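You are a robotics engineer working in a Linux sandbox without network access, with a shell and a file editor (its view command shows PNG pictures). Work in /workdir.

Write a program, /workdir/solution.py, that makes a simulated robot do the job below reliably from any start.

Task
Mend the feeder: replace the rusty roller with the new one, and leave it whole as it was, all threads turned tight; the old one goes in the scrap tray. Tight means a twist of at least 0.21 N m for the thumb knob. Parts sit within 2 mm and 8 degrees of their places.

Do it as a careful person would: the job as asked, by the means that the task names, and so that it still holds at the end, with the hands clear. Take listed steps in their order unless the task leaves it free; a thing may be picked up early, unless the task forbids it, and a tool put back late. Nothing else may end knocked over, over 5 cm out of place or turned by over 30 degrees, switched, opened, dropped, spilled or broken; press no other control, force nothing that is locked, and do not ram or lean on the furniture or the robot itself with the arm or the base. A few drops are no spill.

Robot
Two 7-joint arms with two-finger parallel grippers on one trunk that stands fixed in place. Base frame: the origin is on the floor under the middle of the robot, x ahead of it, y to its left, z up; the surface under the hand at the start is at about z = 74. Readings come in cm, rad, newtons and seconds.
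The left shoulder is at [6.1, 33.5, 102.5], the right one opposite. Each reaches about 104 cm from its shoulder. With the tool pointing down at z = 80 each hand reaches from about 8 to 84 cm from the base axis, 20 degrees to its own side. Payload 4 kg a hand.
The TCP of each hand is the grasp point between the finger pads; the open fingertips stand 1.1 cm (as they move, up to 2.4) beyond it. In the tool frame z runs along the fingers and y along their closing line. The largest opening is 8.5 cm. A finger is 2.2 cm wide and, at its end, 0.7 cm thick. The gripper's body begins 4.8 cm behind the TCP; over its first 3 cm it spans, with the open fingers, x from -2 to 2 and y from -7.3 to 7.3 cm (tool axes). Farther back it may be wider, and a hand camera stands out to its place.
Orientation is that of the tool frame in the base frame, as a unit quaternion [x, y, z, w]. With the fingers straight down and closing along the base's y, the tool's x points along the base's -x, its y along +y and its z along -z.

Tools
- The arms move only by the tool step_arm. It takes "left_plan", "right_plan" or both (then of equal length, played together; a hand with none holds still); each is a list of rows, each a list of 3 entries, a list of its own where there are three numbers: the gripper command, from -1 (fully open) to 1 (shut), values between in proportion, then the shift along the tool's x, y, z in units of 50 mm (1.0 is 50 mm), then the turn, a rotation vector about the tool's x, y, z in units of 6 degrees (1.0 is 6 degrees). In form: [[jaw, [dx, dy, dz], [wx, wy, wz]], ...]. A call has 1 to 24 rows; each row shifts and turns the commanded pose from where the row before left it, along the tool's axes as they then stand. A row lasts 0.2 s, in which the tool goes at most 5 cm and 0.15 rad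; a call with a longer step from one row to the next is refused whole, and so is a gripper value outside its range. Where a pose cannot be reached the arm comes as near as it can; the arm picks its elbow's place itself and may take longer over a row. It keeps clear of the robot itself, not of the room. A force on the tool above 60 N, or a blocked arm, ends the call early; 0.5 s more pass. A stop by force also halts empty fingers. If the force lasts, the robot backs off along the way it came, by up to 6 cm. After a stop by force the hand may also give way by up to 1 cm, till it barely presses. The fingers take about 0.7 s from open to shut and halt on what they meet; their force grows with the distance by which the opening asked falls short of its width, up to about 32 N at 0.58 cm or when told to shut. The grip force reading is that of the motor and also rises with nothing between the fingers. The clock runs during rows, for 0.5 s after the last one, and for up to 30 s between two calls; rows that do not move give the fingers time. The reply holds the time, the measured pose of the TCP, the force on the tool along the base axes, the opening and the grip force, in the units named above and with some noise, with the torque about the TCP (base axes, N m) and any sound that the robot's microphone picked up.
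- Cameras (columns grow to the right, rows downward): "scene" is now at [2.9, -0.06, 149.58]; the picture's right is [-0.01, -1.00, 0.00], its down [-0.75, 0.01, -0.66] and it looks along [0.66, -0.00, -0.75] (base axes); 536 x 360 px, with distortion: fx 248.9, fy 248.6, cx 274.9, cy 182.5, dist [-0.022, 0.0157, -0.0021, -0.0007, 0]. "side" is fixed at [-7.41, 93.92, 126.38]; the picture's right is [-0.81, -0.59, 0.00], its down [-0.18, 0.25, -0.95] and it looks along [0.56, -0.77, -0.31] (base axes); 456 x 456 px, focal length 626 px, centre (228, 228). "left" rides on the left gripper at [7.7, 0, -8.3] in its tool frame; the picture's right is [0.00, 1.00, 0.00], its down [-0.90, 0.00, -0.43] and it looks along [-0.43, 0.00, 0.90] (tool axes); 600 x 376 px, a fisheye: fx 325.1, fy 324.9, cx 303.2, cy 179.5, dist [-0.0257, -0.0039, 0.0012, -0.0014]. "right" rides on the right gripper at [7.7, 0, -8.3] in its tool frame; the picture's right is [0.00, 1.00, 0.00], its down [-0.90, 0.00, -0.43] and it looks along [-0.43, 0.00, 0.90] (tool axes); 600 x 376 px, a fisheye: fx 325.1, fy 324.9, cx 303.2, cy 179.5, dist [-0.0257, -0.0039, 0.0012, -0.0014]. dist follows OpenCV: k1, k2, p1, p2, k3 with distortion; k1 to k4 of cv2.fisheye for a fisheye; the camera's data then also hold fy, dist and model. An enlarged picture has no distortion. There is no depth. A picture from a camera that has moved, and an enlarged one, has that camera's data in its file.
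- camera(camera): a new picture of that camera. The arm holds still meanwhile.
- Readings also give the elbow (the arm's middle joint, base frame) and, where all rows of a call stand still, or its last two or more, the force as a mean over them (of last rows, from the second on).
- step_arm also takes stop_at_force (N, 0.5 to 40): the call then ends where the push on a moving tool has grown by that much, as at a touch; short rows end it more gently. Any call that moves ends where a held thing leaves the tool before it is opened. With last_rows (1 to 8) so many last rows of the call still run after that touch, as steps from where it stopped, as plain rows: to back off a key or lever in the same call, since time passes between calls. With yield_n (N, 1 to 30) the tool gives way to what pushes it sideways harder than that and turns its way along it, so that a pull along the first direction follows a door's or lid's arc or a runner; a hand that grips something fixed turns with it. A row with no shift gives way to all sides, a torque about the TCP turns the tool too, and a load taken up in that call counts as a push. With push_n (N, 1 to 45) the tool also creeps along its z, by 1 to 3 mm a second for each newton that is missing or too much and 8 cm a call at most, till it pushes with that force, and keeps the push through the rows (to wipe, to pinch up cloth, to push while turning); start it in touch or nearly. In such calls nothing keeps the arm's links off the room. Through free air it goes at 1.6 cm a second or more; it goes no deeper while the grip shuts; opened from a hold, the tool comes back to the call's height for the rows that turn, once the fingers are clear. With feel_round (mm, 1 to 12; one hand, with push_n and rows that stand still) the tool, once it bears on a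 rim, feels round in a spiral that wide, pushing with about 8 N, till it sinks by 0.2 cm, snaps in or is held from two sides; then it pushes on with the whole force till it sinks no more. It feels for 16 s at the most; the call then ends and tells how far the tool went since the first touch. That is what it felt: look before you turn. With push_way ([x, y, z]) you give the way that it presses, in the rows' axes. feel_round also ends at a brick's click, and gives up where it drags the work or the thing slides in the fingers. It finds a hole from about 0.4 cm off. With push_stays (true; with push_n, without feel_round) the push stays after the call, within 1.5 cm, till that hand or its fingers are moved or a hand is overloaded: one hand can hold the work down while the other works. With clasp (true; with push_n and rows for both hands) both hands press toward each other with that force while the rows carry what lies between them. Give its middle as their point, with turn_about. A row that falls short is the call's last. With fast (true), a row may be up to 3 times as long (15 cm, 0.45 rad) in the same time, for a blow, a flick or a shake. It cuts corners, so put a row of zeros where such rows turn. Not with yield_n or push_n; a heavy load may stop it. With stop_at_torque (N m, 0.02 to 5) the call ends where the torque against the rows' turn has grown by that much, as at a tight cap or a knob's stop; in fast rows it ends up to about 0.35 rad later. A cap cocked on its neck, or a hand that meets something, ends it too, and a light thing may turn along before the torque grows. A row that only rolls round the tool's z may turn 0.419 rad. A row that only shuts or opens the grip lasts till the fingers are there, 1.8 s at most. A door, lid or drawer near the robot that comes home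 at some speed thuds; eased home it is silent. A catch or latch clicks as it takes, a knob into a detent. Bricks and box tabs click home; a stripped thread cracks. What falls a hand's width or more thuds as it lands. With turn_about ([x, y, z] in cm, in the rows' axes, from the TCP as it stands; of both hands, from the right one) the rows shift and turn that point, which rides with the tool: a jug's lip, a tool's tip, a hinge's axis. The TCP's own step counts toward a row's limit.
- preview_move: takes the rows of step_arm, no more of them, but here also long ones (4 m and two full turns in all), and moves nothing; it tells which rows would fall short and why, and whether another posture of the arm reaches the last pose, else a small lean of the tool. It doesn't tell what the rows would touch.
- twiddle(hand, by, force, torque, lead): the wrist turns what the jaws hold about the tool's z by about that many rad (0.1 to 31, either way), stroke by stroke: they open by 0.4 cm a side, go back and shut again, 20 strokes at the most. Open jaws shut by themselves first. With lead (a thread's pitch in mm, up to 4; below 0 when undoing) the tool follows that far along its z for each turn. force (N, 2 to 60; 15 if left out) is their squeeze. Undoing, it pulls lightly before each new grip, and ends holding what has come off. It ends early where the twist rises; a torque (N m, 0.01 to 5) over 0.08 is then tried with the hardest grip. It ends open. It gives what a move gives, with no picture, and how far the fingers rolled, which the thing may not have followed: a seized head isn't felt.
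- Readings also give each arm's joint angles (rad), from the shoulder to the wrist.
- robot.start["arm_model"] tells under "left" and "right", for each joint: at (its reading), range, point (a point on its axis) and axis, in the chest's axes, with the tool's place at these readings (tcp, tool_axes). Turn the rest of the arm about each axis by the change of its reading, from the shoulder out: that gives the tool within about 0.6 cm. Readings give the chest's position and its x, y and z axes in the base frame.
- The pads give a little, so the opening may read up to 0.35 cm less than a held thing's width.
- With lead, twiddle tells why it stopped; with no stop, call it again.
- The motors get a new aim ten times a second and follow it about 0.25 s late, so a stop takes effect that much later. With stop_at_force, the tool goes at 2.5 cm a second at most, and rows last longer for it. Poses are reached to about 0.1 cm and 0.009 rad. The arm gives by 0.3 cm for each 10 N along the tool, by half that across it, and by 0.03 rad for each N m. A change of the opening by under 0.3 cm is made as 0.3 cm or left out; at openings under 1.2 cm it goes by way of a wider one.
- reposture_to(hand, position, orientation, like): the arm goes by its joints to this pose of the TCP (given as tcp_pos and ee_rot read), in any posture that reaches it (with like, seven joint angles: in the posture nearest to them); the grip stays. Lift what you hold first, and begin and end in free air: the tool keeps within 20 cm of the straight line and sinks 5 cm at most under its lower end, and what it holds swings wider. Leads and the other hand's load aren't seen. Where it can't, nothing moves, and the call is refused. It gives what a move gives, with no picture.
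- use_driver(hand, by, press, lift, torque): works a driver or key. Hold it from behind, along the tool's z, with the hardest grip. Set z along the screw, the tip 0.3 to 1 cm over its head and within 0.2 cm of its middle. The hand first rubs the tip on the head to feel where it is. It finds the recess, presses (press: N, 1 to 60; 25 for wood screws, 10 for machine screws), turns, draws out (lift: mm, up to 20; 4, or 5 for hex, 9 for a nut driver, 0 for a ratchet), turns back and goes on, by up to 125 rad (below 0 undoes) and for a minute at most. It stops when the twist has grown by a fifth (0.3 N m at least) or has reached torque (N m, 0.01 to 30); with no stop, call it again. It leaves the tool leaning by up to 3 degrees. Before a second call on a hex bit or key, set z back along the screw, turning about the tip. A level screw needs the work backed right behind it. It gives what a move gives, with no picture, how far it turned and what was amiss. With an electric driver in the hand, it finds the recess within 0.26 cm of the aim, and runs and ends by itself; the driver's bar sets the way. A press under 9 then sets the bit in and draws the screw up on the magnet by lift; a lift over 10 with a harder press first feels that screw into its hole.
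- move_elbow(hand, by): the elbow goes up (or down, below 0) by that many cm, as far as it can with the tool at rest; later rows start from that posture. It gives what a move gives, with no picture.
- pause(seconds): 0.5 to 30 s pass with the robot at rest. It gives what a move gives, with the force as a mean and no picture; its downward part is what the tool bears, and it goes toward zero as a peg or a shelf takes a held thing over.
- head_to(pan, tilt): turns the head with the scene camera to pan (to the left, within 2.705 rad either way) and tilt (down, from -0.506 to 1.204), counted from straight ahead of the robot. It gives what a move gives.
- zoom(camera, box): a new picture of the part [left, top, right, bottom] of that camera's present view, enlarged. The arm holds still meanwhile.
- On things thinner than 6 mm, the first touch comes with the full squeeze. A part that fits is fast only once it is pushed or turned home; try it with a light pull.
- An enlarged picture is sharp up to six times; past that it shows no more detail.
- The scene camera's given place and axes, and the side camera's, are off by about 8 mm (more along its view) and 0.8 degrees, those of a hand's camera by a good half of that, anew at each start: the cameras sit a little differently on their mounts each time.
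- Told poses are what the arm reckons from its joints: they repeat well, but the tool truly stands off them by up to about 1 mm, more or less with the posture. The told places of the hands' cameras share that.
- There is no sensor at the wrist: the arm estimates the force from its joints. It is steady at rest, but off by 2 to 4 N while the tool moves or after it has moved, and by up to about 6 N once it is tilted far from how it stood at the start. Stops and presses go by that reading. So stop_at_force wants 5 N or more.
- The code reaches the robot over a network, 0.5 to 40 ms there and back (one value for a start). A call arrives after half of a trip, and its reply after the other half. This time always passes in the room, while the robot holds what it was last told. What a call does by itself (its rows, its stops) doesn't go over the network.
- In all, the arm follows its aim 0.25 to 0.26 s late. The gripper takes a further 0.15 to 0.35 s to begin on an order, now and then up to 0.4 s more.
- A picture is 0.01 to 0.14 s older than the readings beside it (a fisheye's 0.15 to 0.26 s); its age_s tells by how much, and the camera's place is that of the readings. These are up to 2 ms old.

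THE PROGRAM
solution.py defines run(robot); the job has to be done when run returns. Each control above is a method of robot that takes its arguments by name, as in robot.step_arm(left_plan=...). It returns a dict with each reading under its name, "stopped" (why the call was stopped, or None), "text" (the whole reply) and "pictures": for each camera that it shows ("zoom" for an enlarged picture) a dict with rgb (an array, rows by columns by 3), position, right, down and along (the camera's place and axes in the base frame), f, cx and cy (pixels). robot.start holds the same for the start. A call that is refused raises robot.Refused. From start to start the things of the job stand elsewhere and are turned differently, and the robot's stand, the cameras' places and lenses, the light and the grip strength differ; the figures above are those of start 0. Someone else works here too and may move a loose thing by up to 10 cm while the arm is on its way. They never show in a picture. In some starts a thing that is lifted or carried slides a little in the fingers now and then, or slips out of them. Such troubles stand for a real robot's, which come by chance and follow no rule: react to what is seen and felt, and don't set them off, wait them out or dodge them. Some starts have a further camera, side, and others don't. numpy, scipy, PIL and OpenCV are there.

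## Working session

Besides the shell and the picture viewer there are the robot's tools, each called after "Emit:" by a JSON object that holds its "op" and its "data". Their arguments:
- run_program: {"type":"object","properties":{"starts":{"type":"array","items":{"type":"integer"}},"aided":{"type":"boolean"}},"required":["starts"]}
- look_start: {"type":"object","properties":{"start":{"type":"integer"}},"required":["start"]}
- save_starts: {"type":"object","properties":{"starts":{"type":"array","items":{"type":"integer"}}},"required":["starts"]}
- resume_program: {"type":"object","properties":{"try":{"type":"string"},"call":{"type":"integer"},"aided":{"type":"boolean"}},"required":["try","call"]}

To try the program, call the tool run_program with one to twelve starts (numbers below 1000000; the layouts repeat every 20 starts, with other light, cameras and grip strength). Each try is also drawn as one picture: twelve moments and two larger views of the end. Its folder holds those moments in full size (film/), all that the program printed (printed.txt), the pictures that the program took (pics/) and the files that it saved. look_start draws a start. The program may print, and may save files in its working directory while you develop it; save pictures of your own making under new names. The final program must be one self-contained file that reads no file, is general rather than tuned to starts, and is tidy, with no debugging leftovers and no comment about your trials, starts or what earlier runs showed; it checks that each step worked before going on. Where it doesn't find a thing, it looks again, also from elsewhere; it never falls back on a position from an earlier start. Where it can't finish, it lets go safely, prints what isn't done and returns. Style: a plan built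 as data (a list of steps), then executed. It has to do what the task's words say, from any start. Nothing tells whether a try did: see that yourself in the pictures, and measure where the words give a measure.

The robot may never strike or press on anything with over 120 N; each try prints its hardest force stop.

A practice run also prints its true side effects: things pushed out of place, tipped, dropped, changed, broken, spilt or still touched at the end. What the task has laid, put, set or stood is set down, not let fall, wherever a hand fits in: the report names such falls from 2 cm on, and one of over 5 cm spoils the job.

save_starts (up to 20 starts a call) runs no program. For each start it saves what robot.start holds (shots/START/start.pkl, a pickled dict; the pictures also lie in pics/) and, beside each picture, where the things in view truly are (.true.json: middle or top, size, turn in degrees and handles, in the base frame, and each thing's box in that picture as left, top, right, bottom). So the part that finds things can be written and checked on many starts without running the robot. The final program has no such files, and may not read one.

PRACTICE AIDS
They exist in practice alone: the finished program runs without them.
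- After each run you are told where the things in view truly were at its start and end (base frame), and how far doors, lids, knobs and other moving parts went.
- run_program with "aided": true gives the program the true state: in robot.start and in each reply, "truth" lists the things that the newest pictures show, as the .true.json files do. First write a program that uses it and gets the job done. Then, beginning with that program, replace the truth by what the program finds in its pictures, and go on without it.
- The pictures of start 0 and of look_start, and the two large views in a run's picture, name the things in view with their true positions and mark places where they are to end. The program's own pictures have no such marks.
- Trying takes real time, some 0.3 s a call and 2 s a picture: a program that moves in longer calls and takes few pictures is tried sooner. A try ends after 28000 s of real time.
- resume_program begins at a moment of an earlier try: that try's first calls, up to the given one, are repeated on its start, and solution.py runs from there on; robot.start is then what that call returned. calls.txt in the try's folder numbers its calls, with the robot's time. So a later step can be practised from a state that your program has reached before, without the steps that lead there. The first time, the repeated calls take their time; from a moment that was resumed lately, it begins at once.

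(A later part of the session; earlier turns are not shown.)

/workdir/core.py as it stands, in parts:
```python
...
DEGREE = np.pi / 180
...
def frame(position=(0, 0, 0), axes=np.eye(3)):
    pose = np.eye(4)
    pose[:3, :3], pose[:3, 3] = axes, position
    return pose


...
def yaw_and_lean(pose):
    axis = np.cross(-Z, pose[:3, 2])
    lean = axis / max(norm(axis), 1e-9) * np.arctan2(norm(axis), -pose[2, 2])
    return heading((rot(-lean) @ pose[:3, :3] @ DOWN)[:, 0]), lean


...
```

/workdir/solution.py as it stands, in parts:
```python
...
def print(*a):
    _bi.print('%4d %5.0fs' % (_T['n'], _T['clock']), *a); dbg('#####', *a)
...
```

```bash
cd /workdir && sed -n 344,620p core.py
```

```text
            _, score, _, best = cv2.minMaxLoc(cv2.matchTemplate(window, stencil, cv2.TM_CCORR))
            place = guess[:3, 3] + view.pose[:3, :2] @ (np.array(best) - margin) / (shrink * scale)
            ranked.append((score, frame(view.along_sight(place, guess[:3, 3]), guess[:3, :3])))
        return [pose for _, pose in sorted(ranked, key=lambda entry: -entry[0])]

    def measure(self, view, guesses, reach, slack, basis=np.eye(3), tries=3):
        """The best fit, and its quality, that can be had from these guesses."""
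        fits = [self.refine(view, start, slack, basis, reaches)
                for start in self.slide(view, guesses, reach)[:tries]
                for reaches in ((0.5, 0.3, 0.15, 0.08, 0.05, 0.04), (0.15, 0.08, 0.05, 0.04))]
        return max(fits, key=lambda fit: fit[1])


def calibrate(shape, views, poses, target, height_slack):
    """A hand camera's mount and the pose of a level shape, from its fits in views from several sides."""
    matches = [shape.match(view, pose, 0.05) for view, pose in zip(views, poses)]
    weights = [match.weights * (abs(match.misses(pose)) < 0.025) for match, pose in zip(matches, poses)]

    def placed(x):
        return frame(target[:3, 3] + x[6:9], rot(x[9] * Z) @ target[:3, :3])

    def errors(x):
        terms = [x[:3] / 0.5, x[3:6] / 0.008, x[6:10] / [5, 5, height_slack, 1]]
        for match, weight, play in zip(matches, weights, x[10:].reshape(-1, 6)):
            misses = match.misses(moved(placed(x), play), moved(match.view.told, x[:6]))
            terms += [misses * weight / 0.04, play[:3] / 0.03, play[3:] / 0.002]
        return np.concatenate(terms)

    x = least_squares(errors, np.zeros(10 + 6 * len(views)), x_scale='jac').x
    if abs(x[10:].reshape(-1, 6)[:, :3]).max() > 0.15:
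        raise Trouble('the views of the bar disagree')
    return x[:6], placed(x)


# ---------------------------------------------------------------- the things of the job

TABLE = 74.0          # roughly; the height is felt at the knob
BAR_HEIGHT = 7.3      # of the mounted bar's middle over the table
TIGHT = 0.35          # N m, with a margin over the 0.21 asked for
PITCH = 1.0           # mm, of the stud's thread
THREAD = 0.6          # how far the knob runs down it
TRAY_FLOOR = 0.4
LEAFLET_LEAN = 0.4
WORK_AREA = np.arange(22, 92, 0.25), np.arange(-52, 52, 0.25)
GOOD_FIT = 0.5

LEVEL = (0.5, 0.5, 0.1, 0.005, 0.005, 0.15)
NEARLY_LEVEL = (0.5, 0.5, 0.5, 0.04, 0.04, 0.15)
TUMBLED = (1, 1, 2, 0.3, 0.3, 0.3)

BAR_EDGES = block(np.array([6, 1.2, 0.4])) + [
    edge for z in (-0.4, 0.4) for x, radius in ((-4.8, 0.335), (0, 0.435), (4.8, 0.335))
    for edge in hole(x * X + z * Z, radius)]
BAR_BESIDE_KNOB = Shape('yellow', [edge for edge in BAR_EDGES if edge.point[0] < 2.5])
ROLLER_EDGES = disc(-0.7, 0.7, 2.0, 0.08) + square_hole(0.7, 0.635) + square_hole(-0.7, 0.635)
KNOB_EDGES = disc(-0.3, 0.8, 1.49, 0.09) + hole(0.8 * Z, 0.325) + hole(-0.8 * Z, 0.325) + hole(-0.8 * Z, 0.75)
TRAY_EDGES = block(np.array([6, 4.5, 1.4]), corner=1.2)

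FEEDER_BLOCKS = (  # x from, x to, y from, y to, top; in the axes of the mounted bar, x toward the knob
    (-8.2, 8.2, -3.8, 10.7, -6.4),    # foot
    (-7.0, 7.0, -2.9, 9.8, -2.7),     # deck
    (-18.5, -7.0, 1.8, 7.4, -2.0),    # motor
    (3.8, 7.5, 1.4, 2.7, -0.4),       # wire guides
    (-7.5, -3.8, 1.4, 2.7, -0.4),
    (4.25, 5.35, -0.55, 0.55, -0.4),  # posts
    (-5.35, -4.25, -0.55, 0.55, -0.4),
    (4.5, 5.1, -0.3, 0.3, 1.7),       # stud
    (-5.1, -4.5, -0.3, 0.3, 0.9),     # pin
    (-0.6, 0.6, -0.6, 0.6, 0.3),      # shaft
    (-1.9, 1.5, 5.2, 8.6, 0.0),       # idler and its lever
    (-6.3, -1.5, 3.4, 6.6, -0.6),
    (1.0, 5.0, 7.0, 9.4, -0.6),
)


class Part:
    """A loose thing. It is gripped across its y axis or, if it is round, across any diameter.

    turns: in how many ways it can be turned about z and look the same (0: any)
    seat: its place in the axes of the mounted bar; entry: how far it is lifted till it is off that seat
    """

    def __init__(self, name, tint, edges, half, turns, seat=None, entry=None):
        self.name, self.shape, self.half, self.turns = name, Shape(tint, edges), np.array(half), turns
        self.seat, self.entry = seat, entry
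        self.round = half[0] == half[1]
        self.width = 2 * half[1]
        self.pose = None      # where it was last
        self.lost = True      # whether it has to be looked for
        self.home = None      # where it belongs on the feeder
        self.hand = None      # the hand that holds it
        self.grip = None      # its pose in that hand's axes

    def alike(self, pose):
        return [spun(pose, angle) for angle in angles(self.turns or 12)]

    def headings(self):
        """Turns about z that cover all its looks, closely enough to start a fit from."""
        return angles(6 if self.round else 36, 2 * np.pi / self.turns) if self.turns else [0.0]

    def outline(self):
        return self.shape.points[::max(1, len(self.shape.points) // 40)]

    def is_at(self, place, within=0.15):
        """Whether it sits at that place, as far as its shape can tell."""
        if self.lost or self.hand:
            return False
        shift, turn = min((difference(pose, self.pose) for pose in self.alike(place)), key=lambda d: norm(d[1]))
        return norm(shift) < within and norm(turn[:3 if self.turns else 2]) < 6 * DEGREE


def find_spots(view, part, height, allowed):
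    """Poses at that height where the part's colour fills its footprint and not its surroundings, with scores."""
    grid = plane(*WORK_AREA, height)
    tint = view.map(part.shape.tint, grid)
    steps = np.arange(-8, 8.1, 0.25)
    yaws = [0.0] if part.round else angles(24, np.pi)
    scores = []
    for yaw in yaws:
        local = plane(steps, steps, 0.0) @ rot(yaw * Z)
        out = norm(local, axis=-1) - part.half[0] if part.round else (abs(local) - part.half)[..., :2].max(-1)
        inside, border = out < 0, (out > 0.6) & (out < 1.8)
        scores.append(cv2.filter2D(tint, -1, inside / inside.sum() - border / border.sum()))
    score, best_yaw = np.max(scores, 0) * allowed(grid), np.argmax(scores, 0)
    spots = []
    while score.max() > 0.25 and len(spots) < 3:
        at = np.unravel_index(score.argmax(), score.shape)
        spots.append((score[at], frame(grid[at], rot(yaws[best_yaw[at]] * Z))))
        score[norm(grid - grid[at], axis=-1) < part.half[0] + 3] = 0
    return spots


def find_leaflets(view, table):
    """Large white sheets that stand on the table and lean back, as obstacles."""
    grid = plane(np.arange(40, 135, 0.5), np.arange(-55, 75, 0.5), table)
    white = cv2.morphologyEx(np.uint8(view.map('white', grid) > 0.5), cv2.MORPH_OPEN, np.ones((2, 2)))
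    sheets = []
    for contour in cv2.findContours(white, cv2.RETR_EXTERNAL, cv2.CHAIN_APPROX_SIMPLE)[0]:
        hull = cv2.approxPolyDP(cv2.convexHull(contour), 1.5, True)[:, 0]
        if cv2.contourArea(hull) < 2400:
            continue
        corners = grid[hull[:, 1], hull[:, 0]]
        sides, middles = np.roll(corners, -1, 0) - corners, (np.roll(corners, -1, 0) + corners) / 2
        front = np.argmax(abs(sides[:, 1]) * (middles[:, 0] < corners[:, 0].min() + 10))
        along = sides[front] / norm(sides[front]) * -np.sign(sides[front, 1])
        back = rot(-LEAFLET_LEAN * along) @ np.cross(Z, along)
        sheet = frame(middles[front], np.column_stack([along, back, np.cross(along, back)]))
        face = carry(inverse(sheet), view.along_sight(corners, middles[front], back))
        sheets.append(Box(sheet, (face[:, 0].min() - 0.5, -0.5, 0), (face[:, 0].max() + 0.5, 12, 31)))
    return sheets


# ---------------------------------------------------------------- a hand

FINGERTIP = 2.42      # beyond the TCP, when the fingers hold a part
WRIST = 31.0          # behind the TCP
STILL = [[0, 0, 0], [0, 0, 0]]


def hand_outline(opening):
    """Points on the fingers, the gripper's body and its camera, in the tool's axes."""
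    pad = opening / 2
    profile = ((FINGERTIP, pad), (FINGERTIP, pad + 0.7), (1.5, pad + 0.7), (0.5, pad + 1.0), (-1.2, pad + 1.6),
               (-3.0, pad + 3.0), (-4.8, min(pad + 4.5, 7.3)), (-7.8, 7.3))
    points = [(x, side * y, z) for z, y in profile for side in (-1, 1) for x in (-1.1, 0, 1.1)]
    points += [5 * outward(angle) + z * Z for angle in angles(8) for z in (-9, -15, -22)]
    points += [(x, y, z) for x in (6, 10) for y in (-2.5, 2.5) for z in (-7, -12)]
    return np.array(points)


class Hand:
    def __init__(self, robot, side):
        self.robot, self.side, self.sign = robot, side, 1 if side == 'left' else -1
        self.reading = robot.start
        self.jaw, self.part, self.parked = -1.0, None, False
        self.lens = View(robot.start['pictures'][side])
        self.camera = inverse(self.pose) @ self.lens.told
        self.mount, self.wood = np.zeros(6), self.lens.table_colour()
        self.shoulder = np.add(robot.start['chest position'], robot.start['arm_model'][side]['point'][1])

    def read(self, key):
        return self.reading[f'{self.side}_{key}']

    @property
    def pose(self):
        return frame(self.read('tcp_pos'), Rotation.from_quat(self.read('ee_rot')).as_matrix())

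    def outline(self):
        points = hand_outline(self.read('grip_width'))
        return np.vstack([points, carry(self.part.grip, self.part.outline())]) if self.part else points

    def bearing(self, poses):
        """The direction from the shoulder to the wrist."""
        return heading(poses[..., :3, 3] - WRIST * poses[..., :3, 2] - self.shoulder)

    def roll(self, poses):
        """How far the last joint is wound; it runs from just over 0 to just under a full turn."""
        return self.sign * (heading(poses[..., :3, 1]) - np.pi / 2 - self.bearing(poses)) % (2 * np.pi)

    def strain(self, poses):
        """How awkward each pose is for the arm; infinite where it is out of reach."""
        arm = poses[:, :3, 3] - WRIST * poses[:, :3, 2] - self.shoulder
        stretch, roll = norm(arm, axis=1), self.roll(poses)
        lean = np.arccos(np.clip(-poses[:, 2, 2], -1, 1))
        spare = np.minimum(roll, 2 * np.pi - roll) - 0.5 * abs(np.sin(roll)) * lean
        excess = np.array([(stretch - 66) / 3, (32 - norm(arm[:, :2], axis=1)) / 5, (self.sign * arm[:, 1] - 2) / 3,
                           (0.5 - spare) / 0.17, lean / 0.5]).clip(0)
        return np.where(excess.max(0) > 2, np.inf, (excess ** 2).sum(0) + 0.05 * (roll - 1.3) ** 2)

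    def call(self, control, **arguments):
        self.reading, self.parked = getattr(self.robot, control)(**arguments), False
        if self.part and (self.read('grip_width') < self.part.width - 0.5
                          or 'left the tool' in (self.reading['stopped'] or '')):
            part = self.part
            self.let_go()
            part.lost = True
            raise Trouble(f'the {part.name} has slipped out of the fingers')
        return self.reading['stopped']

    def play(self, steps, **options):
        return self.call('step_arm', **{f'{self.side}_plan': [[self.jaw, *step] for step in steps]}, **options)

    def path(self, start, goal, pace):
        """Poses on the straight way to the goal, turning the way round that the wrist allows."""
        (yaw0, lean0), (yaw1, lean1) = yaw_and_lean(start), yaw_and_lean(goal)
        turn = wrap(yaw1 - yaw0)
        if abs(turn) > 0.1 or norm(goal[:3, 3] - start[:3, 3]) > 8:
            wound = np.pi - self.read('joint angles')[6]
            needed = self.sign * (self.roll(goal) - wound) + wrap(self.bearing(goal) - self.bearing(start))
            turn = needed + wrap(turn - needed)
        shift = goal[:3, 3] - start[:3, 3]
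        count = int(max(norm(shift) / pace, (abs(turn) + norm(lean1 - lean0)) / 0.14)) + 1
        return [frame(start[:3, 3] + t * shift, hand_axes(yaw0 + t * turn, lean0 + t * (lean1 - lean0)))
                for t in np.arange(1, count + 1) / count]

    def move(self, *goals, pace=3.0, rest=0, **options):
        """Go through the goals at pace cm a row. With options for step_arm, tell whether a touch ended it."""
        poses = [self.pose]
        for goal in goals:
            poses += self.path(poses[-1], goal, pace)
        steps = [[list(shift / 5), list(turn / (6 * DEGREE))] for shift, turn in map(difference, poses, poses[1:])]
        steps += [STILL] * rest
        for first in range(0, len(steps), 24):
            stopped = self.play(steps[first:first + 24], **options)
            if stopped and options:
                return True
            if stopped or 'out of reach' in self.reading['text']:
                raise Trouble(f'the {self.side} arm did not get there: {stopped or "out of reach"}')
        return False

    def settle(self, goal):
        """Work off what is left of the way to a goal that is close."""
        for _ in range(4):
            shift, turn = difference(self.pose, goal)
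            if norm(shift) < 0.045 and norm(turn) < 0.004:
                break
            self.move(goal, pace=0.5, rest=1)

    def tuck_elbow(self):
        """Keep the elbow from standing out to the side, where the room may be."""
        if self.sign * (self.read('elbow')[1] - self.shoulder[1]) > 5:
            self.call('move_elbow', hand=self.side, by=15)

    def open(self, width):
        self.jaw = float(np.clip(1 - 2 * width / 8.5, -1, 1))
        if abs(self.read('grip_width') - width) > 0.15:
            self.play([STILL] * 2)

    def hold(self, part):
        """Take note that the fingers have the part."""
        self.jaw, self.part, part.hand = 1.0, part, self
        part.grip = inverse(self.pose) @ part.pose
        part.grip[1, 3] = 0

    def let_go(self):
        part = self.part
        part.pose, part.hand, self.part = self.pose @ part.grip, None, None
```

```bash
cd /workdir && sed -n 620,862p core.py
```

```text
        part.pose, part.hand, self.part = self.pose @ part.grip, None, None

    def zoom(self, point, span):
        """A view of the span cm round a point. The arm has to be at rest."""
        camera = self.pose @ self.camera
        half = int(np.clip(self.lens.focal[0] * span / norm(point - camera[:3, 3]), 50, self.lens.size[1] / 2))
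        middle = np.clip(self.lens.pixels(point, camera), half, self.lens.size - half).astype(int)
        box = [int(n) for n in np.r_[middle - half, middle + half]]
        return View(self.robot.zoom(camera=self.side, box=box)['pictures']['zoom'], self.mount, self.wood)

    def picture(self):
        return View(self.robot.camera(camera=self.side)['pictures'][self.side], self.mount, self.wood)


# ---------------------------------------------------------------- the job

HOVER = 4.5           # height over a grip or a place from which it is looked at and approached
PLAY = 0.55           # between each finger and a part that it passes


class Job:
    def __init__(self, robot):
        self.robot = robot
        self.hands = [Hand(robot, 'right'), Hand(robot, 'left')]
        self.knob = Part('knob', 'red', KNOB_EDGES, (1.5, 1.5, 0.8), 0, (4.8, 0, 1.2), 1.4)
        self.bar = Part('bar', 'yellow', BAR_EDGES, (6, 1.2, 0.4), 2, (0, 0, 0), 2.2)
        self.rusty = Part('rusty roller', 'rust', ROLLER_EDGES, (2, 2, 0.7), 4, (0, 0, -1.2), 2.3)
        self.new = Part('new roller', 'grey', ROLLER_EDGES, (2, 2, 0.7), 4, (0, 0, -1.2), 2.3)
        self.tray = Part('scrap tray', 'red', TRAY_EDGES, (6, 4.5, 1.4), 2)
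        self.parts = [self.knob, self.bar, self.rusty, self.new]
        self.table, self.feeder, self.leaflets, self.room = TABLE, [], [], None
        self.scene_lens = View(robot.start['pictures']['scene'])
        self.scene_mount, self.scene_wood = np.zeros(6), self.scene_lens.table_colour()

    # ---- keeping clear

    def obstacles(self, but=None):
        boxes = [Box(frame(), (-500, -500, 0), (500, 500, self.table))] + self.feeder + self.leaflets
        boxes += [Box(part.pose, -part.half, part.half) for part in self.parts
                  if part is not but and not part.lost and not part.hand]
        if self.tray.pose is not None:
            half = self.tray.half
            for axis in (X, Y):
                boxes += [Box(self.tray.pose, -half, half - axis * (2 * half - 0.5)),
                          Box(self.tray.pose, -half + axis * (2 * half - 0.5), half)]
        return boxes

    def gaps(self, poses, outline, but=None):
        """The distance from the outline, at each pose, to each obstacle."""
        points = carry(poses, outline)
        return np.array([box.gap(points).min(-1) for box in self.obstacles(but)])

    def effort(self, hand, poses, opening, but=None, hover=HOVER):
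        """How awkward and how tight each pose is; infinite where it cannot be taken."""
        effort = np.maximum(hand.strain(poses), hand.strain(raised(poses, hover)))
        possible = np.isfinite(effort)
        gaps = self.gaps(poses[possible], hand_outline(opening), but)
        effort[possible] += np.where(gaps.min(0) < 0.05, np.inf, 2 * (ramp(gaps, 1.2, 0) ** 2).sum(0))
        return effort

    def travel(self, hand, goal):
        """Go to the goal, no higher than it takes to pass over what is in the way."""
        for other in self.hands:
            if other is not hand and not other.parked:
                self.park(other)
        self.cross(hand, goal)

    def cross(self, hand, goal):
        hand.tuck_elbow()
        start, outline = hand.pose, hand.outline()
        margin = 1.5 if norm(goal[:2, 3] - start[:2, 3]) > 2 else 0.5
        for height in np.arange(min(start[2, 3], goal[2, 3]), self.table + 24):
            ends = [raised(pose, max(0, height - pose[2, 3])) for pose in (start, goal)]
            gaps = self.gaps(np.array(hand.path(*ends, 1.0)), outline)
            if gaps.min() > margin and gaps[0].min() > 2.5 * margin:
                break
        else:
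            ends = start, goal
        hand.move(*ends, goal, rest=3)

    def park(self, hand):
        """Move the hand to its own side, out of the other's way and out of the scene camera's view."""
        self.cross(hand, frame(hand.shoulder * [1, 1, 0] + (35, 2 * hand.sign, self.table + 23),
                               hand_axes(hand.sign * np.pi / 2)))
        hand.tuck_elbow()
        hand.parked = True

    # ---- looking

    def scene(self):
        for hand in self.hands:
            if not hand.parked:
                self.park(hand)
        box = self.scene_lens.box_round(plane(np.array([25, 135]), np.array([-52, 52]), self.table).reshape(-1, 3))
        return View(self.robot.zoom(camera='scene', box=box)['pictures']['zoom'], self.scene_mount, self.scene_wood)

    def viewpoint(self, hand, point, distance, roll=None):
        """The easiest pose, and its effort, from which the hand's camera sees the point ahead of the fingers."""
        bearing = heading(point - hand.shoulder)
        sight = hand.camera[:3, 3] + distance * (np.cos(0.26) * Z - np.sin(0.26) * X)
        rolls = angles(18) if roll is None else [roll]
        axes = [hand_axes(bearing + hand.sign * roll, lean * outward(bearing - np.pi / 2))
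                for roll in rolls for lean in np.arange(-0.26, 0.8, 0.13)]
        poses = np.array([frame(point - a @ sight, a) for a in axes])
        effort = self.effort(hand, poses, 8.5, hover=0) + 0.2 * abs(hand.roll(poses) - hand.roll(hand.pose))
        return poses[effort.argmin()], effort.min()

    def look(self, point, distance, hands=None, roll=None):
        """Bring the camera of the hand that has it easiest over the point, and return that hand."""
        choices = [(hand, *self.viewpoint(hand, point, distance, roll)) for hand in hands or self.hands]
        hand, pose, effort = min(choices, key=lambda choice: choice[2] + 2 * choice[0].parked)
        if not np.isfinite(effort):
            return None
        self.travel(hand, pose)
        return hand

    def spots(self, view, part):
        """Where a view suggests that the part lies, on the table or on the feeder; the likeliest first."""
        def on_table(grid):
            taken = self.feeder[1:3] + self.leaflets
            if part is self.knob and not self.tray.lost:
                taken = taken + [Box(self.tray.pose, -self.tray.half - 0.5, self.tray.half + 0.5)]
            return np.min([box.gap(grid) for box in taken], 0) > 0.5

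        def on_feeder(grid):
            return self.feeder[1].gap(grid - 3 * Z) < 1

        spots = find_spots(view, part, self.table + part.half[2], on_table)
        if part is not self.tray and part.pose is not None:
            spots += find_spots(view, part, self.bar.home[2, 3] - 1, on_feeder)
        return [pose for _, pose in sorted(spots, key=lambda spot: -spot[0])]

    def overviews(self, part):
        """Views to search in: the scene camera's, then the hands' from where the part was and from all over."""
        yield self.scene()
        places = [np.array([x, y, self.table]) for x in (65, 40) for y in (-30, -5, 20)]
        if part.pose is not None:
            places.insert(0, part.pose[:3, 3])
        for place in places:
            hand = self.look(place, 30)
            if hand:
                yield hand.picture()

    def recognise(self, part, view, spot):
        """The part's pose in a close view of a spot, and the quality of that fit."""
        place, fit = spot[:3, 3], (None, 0.0)
        if place[2] < self.table + 2:
            level = [frame(place, rot(yaw * Z)) for yaw in part.headings()]
            fit = part.shape.measure(view, level, 4, LEVEL)
        return fit

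    def find(self, part):
        """Look for a part whose place is not known."""
        if not part.lost:
            return
        tried = []
        for overview in self.overviews(part):
            for spot in self.spots(overview, part):
                if any(norm(spot[:3, 3] - place) < 1.5 for place in tried):
                    continue
                tried.append(spot[:3, 3])
                hand = self.look(spot[:3, 3], 16 + 1.5 * part.half[0])
                if not hand:
                    continue
                pose, quality = self.recognise(part, hand.zoom(spot[:3, 3], part.half[0] + 4), spot)
                if quality > GOOD_FIT:
                    if part.pose is not None:
                        pose = min(part.alike(pose), key=lambda alike: norm(difference(alike, part.pose)[1]))
                    part.pose, part.lost = pose, False
                    return
        raise Trouble(f'the {part.name} was not found')

    def check(self, hand, part, good=GOOD_FIT):
        """Measure a part that should be in front of the hand's camera."""
        view = hand.zoom(part.pose[:3, 3], part.half[0] + 2)
        resting = tilt(part.pose) < 0.03 and abs(part.pose[2, 3] - part.half[2] - self.table) < 0.25
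        guesses = [spun(part.pose, angle) for angle in ((0, -0.1, 0.1) if part.turns else (0,))]
        pose, quality = part.shape.measure(view, guesses, 1.2, LEVEL if resting else NEARLY_LEVEL)
        if quality < good:
            part.lost = True
            raise Trouble(f'the {part.name} is not where it was')
        part.pose, part.lost = pose, False

    def check_grip(self, part):
        """Measure how the part lies between the fingers; it may have slid."""
        hand = part.hand
        tool = hand.pose
        view = hand.zoom((tool @ part.grip)[:3, 3], part.half[0] + 1.2)
        slack = (0.4, 0.1, 0.4, 0.02, 0.15, 0.15 if part.round else 0.02)
        pose, quality = part.shape.measure(view, [tool @ part.grip], 0.6, slack, tool[:3, :3])
        if quality < GOOD_FIT + 0.1:
            guesses = [tool @ frame(part.grip[:3, 3] + sunk * Z, rot(swing * Y) @ part.grip[:3, :3])
                       for sunk in (0, 0.4, 0.8) for swing in np.arange(-0.6, 0.7, 0.1)]
            other = part.shape.measure(view, guesses, 1.2, slack, tool[:3, :3], tries=5)
            pose, quality = max((pose, quality), other, key=lambda fit: fit[1])
        if quality > GOOD_FIT - 0.1:
            part.grip = inverse(tool) @ pose

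    # ---- picking up and setting down

    def spare_places(self, part):
        """Level poses on bare table, near the feeder and within the reach of both hands."""
        grid = plane(*WORK_AREA, self.table + part.half[2])
        room = self.room.copy()
        for other in self.parts + [self.tray]:
            if other is not part and other.pose is not None and not other.hand:
                room = np.minimum(room, norm(grid - other.pose[:3, 3], axis=-1) - other.half[0])
        stretch = [norm(grid - hand.shoulder + WRIST * Z, axis=-1) for hand in self.hands]
        cost = (norm(grid - self.bar.home[:3, 3], axis=-1) + 4 * (part.half[0] + 7 - room).clip(0)
                + 3 * (stretch[0] - 58).clip(0) + 3 * (42 - stretch[0]).clip(0)
                + (3 if part is self.rusty else 0.5) * (stretch[1] - 62).clip(0))
        place = grid[np.unravel_index(cost.argmin(), cost.shape)]
        return [frame(place, rot(yaw * Z)) for yaw in angles(12)]

    def grips(self, part):
        """Poses of the part in the tool's axes, with the fingertips just short of its underside."""
        grips = []
        for lean in np.arange(-4, 5) * 0.13:
            aside = 0.65 * np.clip(lean / 0.8, -1, 1)
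            height = 0.17 + (1.1 - abs(aside)) * abs(np.sin(lean)) - part.half[2]
            for yaw in angles(24 if part.round else 2):
                tip = frame(height * Z, rot(yaw * Z) @ rot(lean * Y) @ DOWN)
                grips.append(inverse(tip @ frame((aside, 0, -FINGERTIP))))
        return np.array(grips)

    def best_place(self, hand, part, grip, places):
        """The easiest of the places for a part held like this, and the effort that it takes."""
        poses = np.array(places) @ inverse(grip)
        effort = self.effort(hand, poses, part.width + 2 * PLAY, part)
        return places[effort.argmin()], effort.min()

    def best_grip(self, part, places, hands):
        """The hand and grip with which the part is best taken to one of the places, if there is one."""
        grips, best = self.grips(part), (np.inf, None, None)
        for hand in hands:
            taking = self.effort(hand, part.pose @ inverse(grips), part.width + 2 * PLAY, part)
            for i in np.argsort(taking)[:60]:
                if taking[i] < best[0]:
                    effort = taking[i] + self.best_place(hand, part, grips[i], places)[1] + 2 * hand.parked
                    best = min(best, (effort, hand, grips[i]), key=lambda choice: choice[0])
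        return best[1:]

    def reach_round(self, hand, part, grip):
```

```bash
cd /workdir && awk '/^11[0-9] /{p=1} p' runs/013_start4/log.txt | cut -c1-330
```

```text
110 380s step_ar r 2  [ 58.59 -20.77  76.38] yaw -44.6 [-0.2  0.2] F [-0.3, -0.2, 1.4] w 5.07 j7 1.8 el -35  
111 381s step_ar r 2  [ 58.59 -20.73  76.54] yaw -44.7 [0.3 0.1] F [-0.7, -0.2, 1.1] w 5.07 j7 1.8 el -35  
112 382s step_ar r 2  [ 58.59 -20.75  76.43] yaw -44.7 [0.3 0.1] F [-0.6, -0.8, 1.7] w 5.07 j7 1.8 el -35  
113 384s step_ar r 2  [ 58.59 -20.76  76.46] yaw -44.2 [-0.2  0.2] F [-0.6, -0.5, 1.8] w 3.95 j7 1.8 el -35  
114 386s step_ar r 6  [ 58.57 -20.75  78.76] yaw -44.2 [-0.2  0.2] F [0.2, 2.7, -0.1] w 3.95 j7 1.8 el -35  
115 388s step_ar r 6  [ 58.58 -20.79  80.87] yaw -44.2 [-0.2  0.2] F [1.4, 1.0, -0.7] w 3.95 j7 1.8 el -35  
116 zoom right
     fit grey 1 q 0.71 [ 58.57 -20.87  79.03] yaw 60.1 tilt 0.3 0.0s
     grip [-0.04 -0.06  1.84] axis [0. 0.] yaw 75.7
     ERR new roller [ 0.07 -0.07 -0.07] yaw 0.1 true [58.5, -20.8, 79.1] 150.0 tilt 0
117 391s step_ar r 15  [51.24 -5.95 86.48] yaw -105.1 [ 0.2 -0.4] F [0.0, -0.2, 0.8] w 3.92 j7 0.6 el -24  
118 zoom right
     fit grey 1 q 0.79 [51.17 -6.02 84.12] yaw -3.5 tilt 0.9 0.0s
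     grip [-0.1  -0.06  2.36] axis [-0.6  0. ] yaw 78.4
     ERR new roller [-0.13 -0.12 -0.08] yaw -0.5 true [51.3, -5.9, 84.2] 87.0 tilt 0
119 393s step_ar r 3  [51.35 -5.86 85.13] yaw -102.7 [-0.2  0.3] F [-0.8, 1.0, 1.6] w 3.92 j7 0.6 el -23  
120 394s step_ar r 2  [51.35 -5.91 84.9 ] yaw -102.2 [-0.8  0.5] F [-1.4, 0.3, 0.5] w 3.92 j7 0.6 el -23  
121 394s step_ar r 2  [51.24 -5.82 84.84] yaw -102.8 [-0.8 -0.2] F [-0.2, 0.7, 1.0] w 3.92 j7 0.6 el -23  
122 395s step_ar r 2  [51.34 -5.84 84.9 ] yaw -102.2 [-0.2 -0.1] F [-0.1, 0.1, -0.3] w 3.92 j7 0.6 el -23  
123 396s step_ar r 2  [51.33 -5.93 84.84] yaw -102.2 [-0.7  0.5] F [-0.3, 1.0, -0.5] w 3.92 j7 0.6 el -23  
124 401s step_ar r 22 {'stop_at_force': 8} [51.3  -5.96 82.43] yaw -102.7 [-0.7 -0.1] F [-1.4, 0.0, 4.4] w 3.92 j7 0.6 el -23  
125 403s step_ar r 2  [51.3  -5.96 82.43] yaw -102.7 [-0.7 -0. ] F [-0.5, 1.3, 0.8] w 5.15 j7 0.6 el -22  
126 405s step_ar r 8  [51.27 -5.91 86.77] yaw -102.7 [-0.8 -0.2] F [-0.7, 1.5, 1.4] w 5.15 j7 0.6 el -24  
127 zoom right
     fit grey 3 q 0.74 [51.21 -6.03 80.01] yaw -1.3 tilt 0.9 0.0s
     ERR new roller [-0.09 -0.03 -0.09] yaw -0.3 true [51.3, -6.0, 80.1] 89.0 tilt 0
##### put the bar back
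     ERR bar [-0.12 -0.04 -0.05] yaw 0.3 true [36.6, 13.3, 74.4] -30.0 tilt 0
128 409s step_ar r 16  [36.51 13.28 81.07] yaw -29.9 [0.1 0.2] F [-0.8, 0.6, 1.6] w 5.15 j7 1.3 el -13  
129 410s step_ar r 2  [36.51 13.29 81.08] yaw -29.9 [0.1 0.2] F [-0.8, 0.7, 1.6] w 3.56 j7 1.3 el -13  
130 zoom right
     fit yellow 3 q 0.97 [36.49 13.31 74.36] yaw -29.7 tilt 0.2 0.1s
     ERR bar [-0.11  0.01 -0.04] yaw 0.3 true [36.6, 13.3, 74.4] -30.0 tilt 0
131 411s step_ar r 3  [36.5  13.32 78.73] yaw -29.9 [0.1 0.2] F [-0.3, 1.8, 0.9] w 3.56 j7 1.2 el -12  
132 413s step_ar r 7 {'stop_at_force': 8} [36.54 13.3  76.54] yaw -29.4 [0.1 0.2] F [-1.5, 2.3, 1.1] w 3.56 j7 1.2 el -11  
133 414s step_ar r 2  [36.45 13.28 76.55] yaw -29.4 [-0.4 -0.2] F [-2.1, 2.0, 0.9] w 3.56 j7 1.2 el -11  
134 415s step_ar r 2  [36.57 13.28 76.57] yaw -29.9 [0.2 0.2] F [0.6, 0.8, 0.9] w 3.56 j7 1.2 el -11  
135 416s step_ar r 2  [36.46 13.38 76.56] yaw -29.9 [-0.4  0.2] F [-0.1, 0.8, 0.5] w 3.56 j7 1.2 el -11  
136 417s step_ar r 2  [36.44 13.25 76.58] yaw -29.4 [0.1 0.2] F [-0.1, 0.6, 1.3] w 3.56 j7 1.2 el -11  
137 418s step_ar r 2  [36.5  13.26 76.58] yaw -29.4 [0.1 0.2] F [0.7, 1.0, 1.7] w 2.41 j7 1.2 el -11  
138 420s step_ar r 6  [36.48 13.26 78.8 ] yaw -29.4 [0.1 0.2] F [-1.4, -1.1, -1.8] w 2.41 j7 1.3 el -12  
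139 422s step_ar r 6  [36.51 13.29 81.03] yaw -29.4 [0.1 0.2] F [-2.3, 1.0, -0.8] w 2.41 j7 1.3 el -13  
140 zoom right
     fit yellow 1 q 0.91 [36.43 13.27 78.85] yaw -29.5 tilt 0.1 0.0s
     grip [ 0.05 -0.06  2.18] axis [0.2 0.1] yaw -179.9
     ERR bar [-0.07 -0.03 -0.05] yaw -0.5 true [36.5, 13.3, 78.9] -29.0 tilt 0
141 425s step_ar r 14  [51.21 -6.03 88.06] yaw -89.7 [0.2 0. ] F [-1.7, 2.0, 0.0] w 2.41 j7 0.8 el -25  
142 zoom right
     fit yellow 1 q 0.91 [51.14 -6.07 85.88] yaw -89.9 tilt 0.2 0.0s
     grip [-0.05 -0.07  2.18] axis [ 0.1 -0.1] yaw -179.8
     ERR bar [-0.06  0.03 -0.02] yaw 0.1 true [51.2, -6.1, 85.9] -90.0 tilt 0
143 426s step_ar r 4  [51.39 -6.   86.11] yaw -90.2 [0.2 0.1] F [-2.5, 0.0, 1.0] w 2.41 j7 0.8 el -25  
144 427s step_ar r 2  [51.24 -5.84 85.79] yaw -89.8 [-0.2 -0. ] F [-1.3, -0.2, 1.4] w 2.41 j7 0.8 el -24  
145 428s step_ar r 2  [51.28 -5.96 85.8 ] yaw -89.8 [-0.2 -0. ] F [-0.7, 0.2, 1.2] w 2.41 j7 0.8 el -24  
146 429s step_ar r 2  [51.32 -5.93 85.81] yaw -89.9 [0.4 0.1] F [-0.9, -1.3, 1.1] w 2.41 j7 0.8 el -25  
147 430s step_ar r 2  [51.33 -5.93 85.7 ] yaw -89.9 [-0.2  0.5] F [-0.2, -1.3, 0.1] w 2.41 j7 0.8 el -24  
148 435s step_ar r 21 {'stop_at_force': 8} [51.33 -5.93 83.49] yaw -89.9 [0.2 0. ] F [-1.6, -0.2, 4.0] w 2.41 j7 0.8 el -24  
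149 437s step_ar r 2  [51.32 -5.93 83.49] yaw -89.9 [ 0. -0.] F [-1.0, 0.6, 0.9] w 3.47 j7 0.8 el -24  
150 439s step_ar r 8  [51.26 -6.   87.7 ] yaw -89.9 [ 0. -0.] F [-1.6, 1.9, 0.0] w 3.47 j7 0.8 el -25  
151 zoom right
     fit yellow 3 q 0.87 [51.24 -5.98 81.26] yaw -90.1 tilt 0.2 0.0s
     ERR bar [-0.06 -0.08 -0.04] yaw -0.1 true [51.3, -5.9, 81.3] -90.0 tilt 0
##### put the knob back and turn it tight
     ERR knob [-0.17  0.08  0.11] yaw -0.3 true [39.4, -1.1, 74.8] -48.0 tilt 0
152 442s step_ar r 13  [39.29 -0.92 81.22] yaw -30.3 [ 0.2 -0.1] F [-0.4, -1.9, 1.0] w 3.47 j7 1.4 el -23  
153 443s step_ar r 2  [39.29 -0.92 81.22] yaw -30.4 [ 0.2 -0.1] F [-0.3, -1.9, 1.1] w 4.09 j7 1.4 el -23  
154 zoom right
     fit red 1 q 0.77 [39.24 -1.05 74.91] yaw -179.9 tilt 0.1 0.0s
     ERR knob [-0.16  0.05  0.11] yaw 0.1 true [39.4, -1.1, 74.8] -48.0 tilt 0
155 445s step_ar r 3  [39.2  -1.09 78.84] yaw -29.8 [0.1 0.1] F [0.9, 1.8, 0.6] w 4.09 j7 1.4 el -22  
156 446s step_ar r 7 {'stop_at_force': 8} [39.29 -1.02 76.72] yaw -29.8 [0.1 0.1] F [-1.3, 1.3, 0.8] w 4.09 j7 1.3 el -21  
157 447s step_ar r 2  [39.3  -1.02 76.73] yaw -29.8 [ 0.2 -0.1] F [-1.2, 1.4, 1.0] w 4.09 j7 1.3 el -21  
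158 448s step_ar r 2  [39.18 -1.1  76.75] yaw -30.3 [ 0.2 -0.1] F [-1.0, 1.9, 0.8] w 4.09 j7 1.3 el -21  
159 449s step_ar r 2  [39.29 -1.01 76.63] yaw -29.8 [-0.3  0.1] F [-1.5, 2.4, 1.1] w 4.09 j7 1.3 el -21  
160 450s step_ar r 2  [39.19 -1.08 76.75] yaw -29.8 [ 0.2 -0.1] F [-1.7, 1.8, 0.7] w 4.09 j7 1.3 el -21  
161 452s step_ar r 2  [39.19 -1.08 76.75] yaw -29.8 [ 0.2 -0.1] F [-1.7, 1.8, 0.8] w 2.91 j7 1.3 el -21  
162 453s step_ar r 4  [39.24 -1.11 78.12] yaw -29.8 [ 0.2 -0.1] F [-1.5, -0.3, 0.0] w 2.91 j7 1.3 el -22  
163 455s step_ar r 7  [39.15 -1.14 81.25] yaw -29.8 [ 0.2 -0.1] F [-1.0, 0.9, -2.1] w 2.91 j7 1.4 el -23  
164 zoom right
     fit red 1 q 0.78 [39.16 -1.18 79.4 ] yaw -179.4 tilt 1.1 0.0s
     grip [-0.04 -0.04  1.85] axis [-1.  -0.2] yaw -30.4
     ERR knob [-0.14  0.02  0.1 ] yaw -0.4 true [39.3, -1.2, 79.3] -47.0 tilt 0
165 458s step_ar r 11  [ 51.16 -10.73  89.4 ] yaw -60.8 [-0.6 -0.4] F [-1.9, -1.7, 1.2] w 2.91 j7 1.3 el -30  
166 zoom right
     fit red 1 q 0.76 [ 51.16 -10.88  87.57] yaw 148.0 tilt 0.4 0.0s
     grip [-0.11 -0.07  1.83] axis [-0.8 -0.3] yaw -28.8
     ERR knob [-0.14  0.02  0.07] yaw -0.0 true [51.3, -10.9, 87.5] -78.0 tilt 1
167 459s step_ar r 6  [ 51.25 -10.63  86.72] yaw -58.9 [-1.2  0. ] F [-2.4, 1.1, 1.3] w 2.91 j7 1.3 el -29  
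168 460s step_ar r 2  [ 51.16 -10.62  86.37] yaw -58.9 [-0.6 -0.1] F [-0.7, 1.5, 1.1] w 2.91 j7 1.3 el -29  
169 461s step_ar r 2  [ 51.28 -10.64  86.5 ] yaw -58.9 [-1.  -0.5] F [-0.7, 2.0, 0.7] w 2.91 j7 1.3 el -29  
170 462s step_ar r 2  [ 51.21 -10.64  86.38] yaw -59.0 [-0.8 -0.3] F [0.4, 2.0, 0.6] w 2.91 j7 1.3 el -29  
171 463s step_ar r 2  [ 51.22 -10.61  86.47] yaw -58.9 [-0.9  0.1] F [-0.9, 1.1, 1.5] w 2.91 j7 1.3 el -29  
172 467s step_ar r 15 {'stop_at_force': 8} [ 51.22 -10.6   85.05] yaw -59.0 [-0.7  0.1] F [-0.5, -1.1, 1.9] w 2.91 j7 1.3 el -29 stopped in row 15 (right hand): the force on the tool changed by as much as was asked; the 
173 468s step_ar r 2  [ 51.22 -10.6   85.04] yaw -59.0 [-0.7  0.1] F [-0.5, -0.7, 1.8] w 4.12 j7 1.3 el -29  
174 470s step_ar r 8  [ 51.16 -10.56  89.55] yaw -59.0 [-0.7  0.1] F [-1.0, -0.1, 0.5] w 4.12 j7 1.3 el -30  
175 zoom right
     fit red 1 q 0.71 [ 51.18 -10.68  83.29] yaw 149.7 tilt 1.3 0.0s
     ERR knob [-0.12  0.12  0.19] yaw -0.3 true [51.3, -10.8, 83.1] -76.0 tilt 0
176 472s step_ar r 6  [ 51.23 -10.84  89.77] yaw -59.7 [ 0. -0.] F [-0.5, 0.3, -0.8] w 4.12 j7 1.3 el -30  
177 zoom right
     fit red 1 q 0.72 [ 51.17 -10.7   83.28] yaw 149.6 tilt 1.7 0.0s
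     ERR knob [-0.13  0.1   0.18] yaw -0.4 true [51.3, -10.8, 83.1] -76.0 tilt 0
178 475s step_ar r 12 {'stop_at_force': 8} [ 51.14 -10.7   85.17] yaw -60.3 [-0.1  0.1] F [-1.2, 0.0, 2.5] w 4.12 j7 1.3 el -29  
179 476s step_ar r 2  [ 51.26 -10.8   85.19] yaw -60.4 [ 0. -0.] F [-1.8, 0.2, 2.3] w 4.12 j7 1.3 el -29  
180 477s step_ar r 2  [ 51.26 -10.79  85.28] yaw -59.7 [ 0. -0.] F [-2.2, -0.3, 1.9] w 4.12 j7 1.3 el -29  
181 478s step_ar r 2  [ 51.15 -10.8   85.18] yaw -60.3 [ 0. -0.] F [-1.0, 0.2, 2.4] w 4.12 j7 1.3 el -29  
182 479s step_ar r 2  [ 51.14 -10.68  85.29] yaw -60.3 [ 0. -0.] F [-1.5, -0.3, 2.4] w 4.12 j7 1.3 el -29  
183 480s step_ar r 2  [ 51.24 -10.66  85.33] yaw -59.8 [ 0.1 -0.1] F [-0.5, 3.0, 4.3] w 2.91 j7 1.3 el -29  
184 481s step_ar r 4 {'push_n': 4} [ 51.24 -10.66  85.33] yaw -59.8 [ 0.1 -0.1] F [-0.6, 3.0, 4.2] w 2.91 j7 1.3 el -29  
185 547s twiddle r 0 {'by': 25, 'lead': 1.0, 'force': 20, 'torque': 0.35} [ 51.29 -10.78  85.11] yaw 0.2 [-0.1  0.6] F [-0.7, -0.1, -0.3] w 4.4 j7 -3.1 el -9  ['fingers rolled: 17.802', 'strokes: 6']
186 606s twiddle r 0 {'by': 25, 'lead': 1.0, 'force': 20, 'torque': 0.35} [ 51.27 -10.79  85.02] yaw 0.0 [0.8 0.2] F [-0.3, -0.7, 1.1] w 4.4 j7 -3.1 el -10  ['fingers rolled: 12.566', 'strokes: 5']
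187 657s twiddle r 0 {'by': 25, 'lead': 1.0, 'force': 20, 'torque': 0.35} [ 51.29 -10.79  84.95] yaw 173.3 [0.7 0.4] F [-2.2, -0.6, 1.4] w 4.4 j7 -0.5 el -22 the twist at the wrist rose to the torque asked for ['fingers rolled: 6.964', 'strokes: 5']
188 660s step_ar r 8  [ 51.3  -10.8   89.47] yaw 173.3 [0.8 0.4] F [-1.0, 0.8, -0.6] w 0.0 j7 -0.5 el -23  
189 zoom right
     fit red 1 q 0.74 [ 51.27 -10.8   82.65] yaw -90.0 tilt 1.0 0.0s
     ERR knob [-0.03 -0.    0.15] yaw 0.0 true [51.3, -10.8, 82.5] -82.0 tilt 0
##### take the hands away
190 664s step_ar r 18  [ 40.78 -35.46  96.99] yaw -90.4 [ 0. -0.] F [0.0, -0.2, 1.7] w 0.0 j7 1.6 el -36  
##### The feeder is mended.
##### elbow min -37.49 real 579 s
```

```bash
cd /workdir && sed -n 180,192p runs/013_start4/calls.txt | cut -c1-200; mkdir -p exp; cat > exp/tight.py <<'EOF'

import time
def run(robot):
    start = dict(robot.start)
    def call(name, **k):
        t = time.time(); r = getattr(robot, name)(**k); call.r = r; call.t = time.time() - t
        return r
    def yaw():
        r = call('camera', camera='right')
        return [t['yaw'] for t in r['truth'] if t['name'] == 'thumb knob'], round(call.t, 1)
    def rows(jaw, roll, n, rest=0, **o):
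        r = call('step_arm', right_plan=[[jaw, [0, 0, 0], [0, 0, roll]]] * n + [[jaw, [0, 0, 0], [0, 0, 0]]] * rest, **o)
        T = frame(r['right_tcp_pos'], Rotation.from_quat(r['right_ee_rot']).as_matrix())
        print('  rows', jaw, roll, n, o, 'tq', r['right_ft_torque'], 'F', r['right_ft_force'], 'w', r['right_grip_width'], 'g', r['right_gripper_force'], 'yaw %.1f' % np.degrees(yaw_and_lean(T)[0]), 'j7', r['right_joint angles'][6], (r['stopped'] or '')[:150], 'real %.1f' % call.t, [x for x in r['text'].split('\n') if 'sound' in x or 'heard' in x])
        return r
    print('start', yaw())
    OPEN = 0.03
    for trial, (tw, final) in enumerate([(0.2, 0.35), (0.2, 0.35), (0.25, 0.4), (0.25, 0.4), (0.3, 0.4), (0.3, 0.45)]):
        print('trial', trial, tw, final)
        rows(OPEN, 0, 2)
        j7 = call.r['right_joint angles'][6]
        n = int(abs(1.0 - j7) / 0.4) + 1
        rows(OPEN, -(1.0 - j7) / n / (6 * DEGREE), n)
        rows(1, 0, 2)
        rows(1, -2, 6 + trial)
        rows(OPEN, 0, 2)
        print('  loosened', yaw())
        r = call('twiddle', hand='right', by=25, lead=1.0, force=20, torque=tw)
        print('  twiddle', r['stopped'], r['right_ft_torque'], 'j7', r['right_joint angles'][6], 'real %.1f' % call.t, yaw())
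        rows(OPEN, 0, 3)
        rows(1, 0, 3)
        print('  gripped', yaw())
        rows(1, 0.3, 24, stop_at_torque=final)
        rows(1, 0, 4)
        print('  held', yaw())
        rows(OPEN, 0, 4)
        print('  released', yaw())
EOF
cat core.py exp/tight.py > solution.py
```

```text
180 476.8 s step_arm
181 477.7 s step_arm
182 478.6 s step_arm
183 480.0 s step_arm
184 481.3 s step_arm
185 546.6 s twiddle
186 606.1 s twiddle
187 657.4 s twiddle
188 659.6 s step_arm
189 659.6 s zoom
190 663.8 s step_arm
```

Emit:
{"op": "resume_program", "data": {"try": "013_start4", "call": 187, "aided": true}}

```text
start 4: the program ran to its end; ended at 845 s after 97 calls; force stops 0; side effects: none; picture: runs/014_start4/film.png
truly, at the start (base frame, cm): new roller middle [58.6, -20.7, 74.7], turned 150.0 degrees; keeper bar middle [51.3, -6.0, 81.3], turned -90.0 degrees; thumb knob middle [51.3, -10.8, 82.5], turned -90.0 degrees; rusty roller middle [51.3, -6.0, 80.1], turned -90.0 degrees; scrap tray top [53.1, 20.0, 74.4], turned -90.0 degrees; scrap tray middle [53.1, 20.0, 75.4], turned -90.0 degrees; drilled pipe middle [48.6, 42.5, 77.4], turned -90.0 degrees; clamp strap middle [59.0, 35.0, 74.5], turned -90.0 degrees
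truly, at the end (base frame, cm): new roller middle [51.3, -6.0, 80.1], turned 89.0 degrees; keeper bar middle [51.3, -5.9, 81.3], turned -90.0 degrees; thumb knob middle [51.3, -10.8, 82.5], turned -82.0 degrees; rusty roller middle [53.2, 20.0, 75.1], turned -135.0 degrees; scrap tray top [53.1, 20.0, 74.4], turned -90.0 degrees; drilled pipe middle [48.6, 42.5, 77.4], turned -90.0 degrees; leaflet middle [78.9, -6.6, 87.3], turned -77.0 degrees; clamp strap middle [59.0, 35.0, 74.5], turned -90.0 degrees; clamp strap middle [59.0, 40.5, 74.5], turned -90.0 degrees; scrap tray middle [53.1, 20.0, 75.4], turned -90.0 degrees; vee block middle [59.1, 46.5, 75.7], turned -90.0 degrees; vee block middle [59.1, 52.5, 75.7], turned -90.0 degrees
8, -0.67, -0.15] F [-2.9, 1.7, 5.2] w 3.0 g 36.8 yaw 41.2 j7 3.016  real 3.5 []
  rows 0.03 0 2 {} tq [-0.1, -0.44, -0.22] F [-2.9, 0.9, 1.9] w 4.2 g 0.1 yaw 41.0 j7 3.019  real 1.1 []
  loosened ([41.0], 0.7)
  twiddle the twist at the wrist rose to the torque asked for [-0.06, 0.02, -0.04] j7 2.122 real 14.9 ([-74.0], 0.7)
  rows 0.03 0 3 {} tq [-0.05, 0.02, -0.05] F [0.1, 0.6, 0.0] w 4.17 g 0.1 yaw -18.6 j7 2.122  real 0.7 []
  rows 1 0 3 {} tq [-0.29, 0.05, 0.13] F [0.8, 1.8, 0.1] w 3.0 g 36.7 yaw -18.6 j7 2.121  real 2.0 []
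  gripped ([-74.0], 0.7)
  rows 1 0.3 24 {'stop_at_torque': 0.4} tq [-0.13, -0.15, 0.1] F [0.1, 1.8, 0.5] w 2.91 g 36.5 yaw -29.5 j7 1.962 stopped in row 7 (right hand): the torque grew by the amount asked; the commanded pose is now the measured one real 3.7 []
  rows 1 0 4 {} tq [-0.36, 0.1, -0.17] F [-0.6, 1.0, 1.5] w 2.91 g 37.0 yaw -29.5 j7 1.962  real 2.0 []
  held ([-76.0], 0.7)
  rows 0.03 0 4 {} tq [-0.09, -0.04, 0.03] F [-0.4, 0.8, 0.6] w 4.12 g 0.0 yaw -29.5 j7 1.962  real 1.5 []
  released ([-76.0], 0.7)
trial 5 0.3 0.45
  rows 0.03 0 2 {} tq [-0.1, -0.05, 0.04] F [-0.4, 0.8, 0.7] w 4.12 g 0.0 yaw -29.5 j7 1.962  real 0.6 []
  rows 0.03 3.062141105088066 3 {} tq [0.08, -0.11, -0.08] F [-1.1, -1.5, 0.8] w 4.12 g 0.2 yaw -84.7 j7 1.494  real 0.8 []
  rows 1 0 2 {} tq [0.14, 0.13, -0.15] F [-0.6, -1.3, 1.9] w 2.97 g 36.9 yaw -84.7 j7 1.492  real 1.5 []
  rows 1 -2 11 {} tq [-0.17, -0.46, -0.07] F [-1.4, 0.4, 1.9] w 2.97 g 36.9 yaw 47.9 j7 3.056  real 3.4 []
  rows 0.03 0 2 {} tq [-0.08, 0.1, -0.03] F [1.1, 0.4, 0.8] w 4.12 g 0.1 yaw 47.4 j7 3.061  real 1.0 []
  loosened ([57.0], 0.7)
  twiddle the twist at the wrist rose to the torque asked for [-0.09, -0.09, -0.01] j7 1.876 real 17.3 ([-77.0], 0.8)
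  rows 0.03 0 3 {} tq [-0.09, -0.1, -0.01] F [-0.3, 1.1, 0.5] w 4.12 g 0.0 yaw -31.8 j7 1.876  real 0.6 []
  rows 1 0 3 {} tq [-0.26, -0.14, 0.1] F [0.4, 2.1, 0.5] w 2.88 g 36.7 yaw -31.8 j7 1.876  real 1.8 []
  gripped ([-77.0], 0.7)
  rows 1 0.3 24 {'stop_at_torque': 0.45} tq [-0.19, -0.08, -0.02] F [-0.8, 2.3, -0.6] w 2.88 g 37.0 yaw -38.0 j7 1.787 stopped in row 5 (right hand): the torque grew by the amount asked; the commanded pose is now the measured one real 3.4 []
  rows 1 0 4 {} tq [-0.22, -0.09, 0.03] F [-0.7, 2.2, -0.4] w 2.88 g 36.5 yaw -37.8 j7 1.791  real 2.1 []
  held ([-82.0], 0.7)
  rows 0.03 0 4 {} tq [-0.46, 0.2, -0.04] F [-0.1, 2.1, -0.4] w 4.12 g 0.0 yaw -37.8 j7 1.791  real 1.4 []
  released ([-82.0], 0.6)
```

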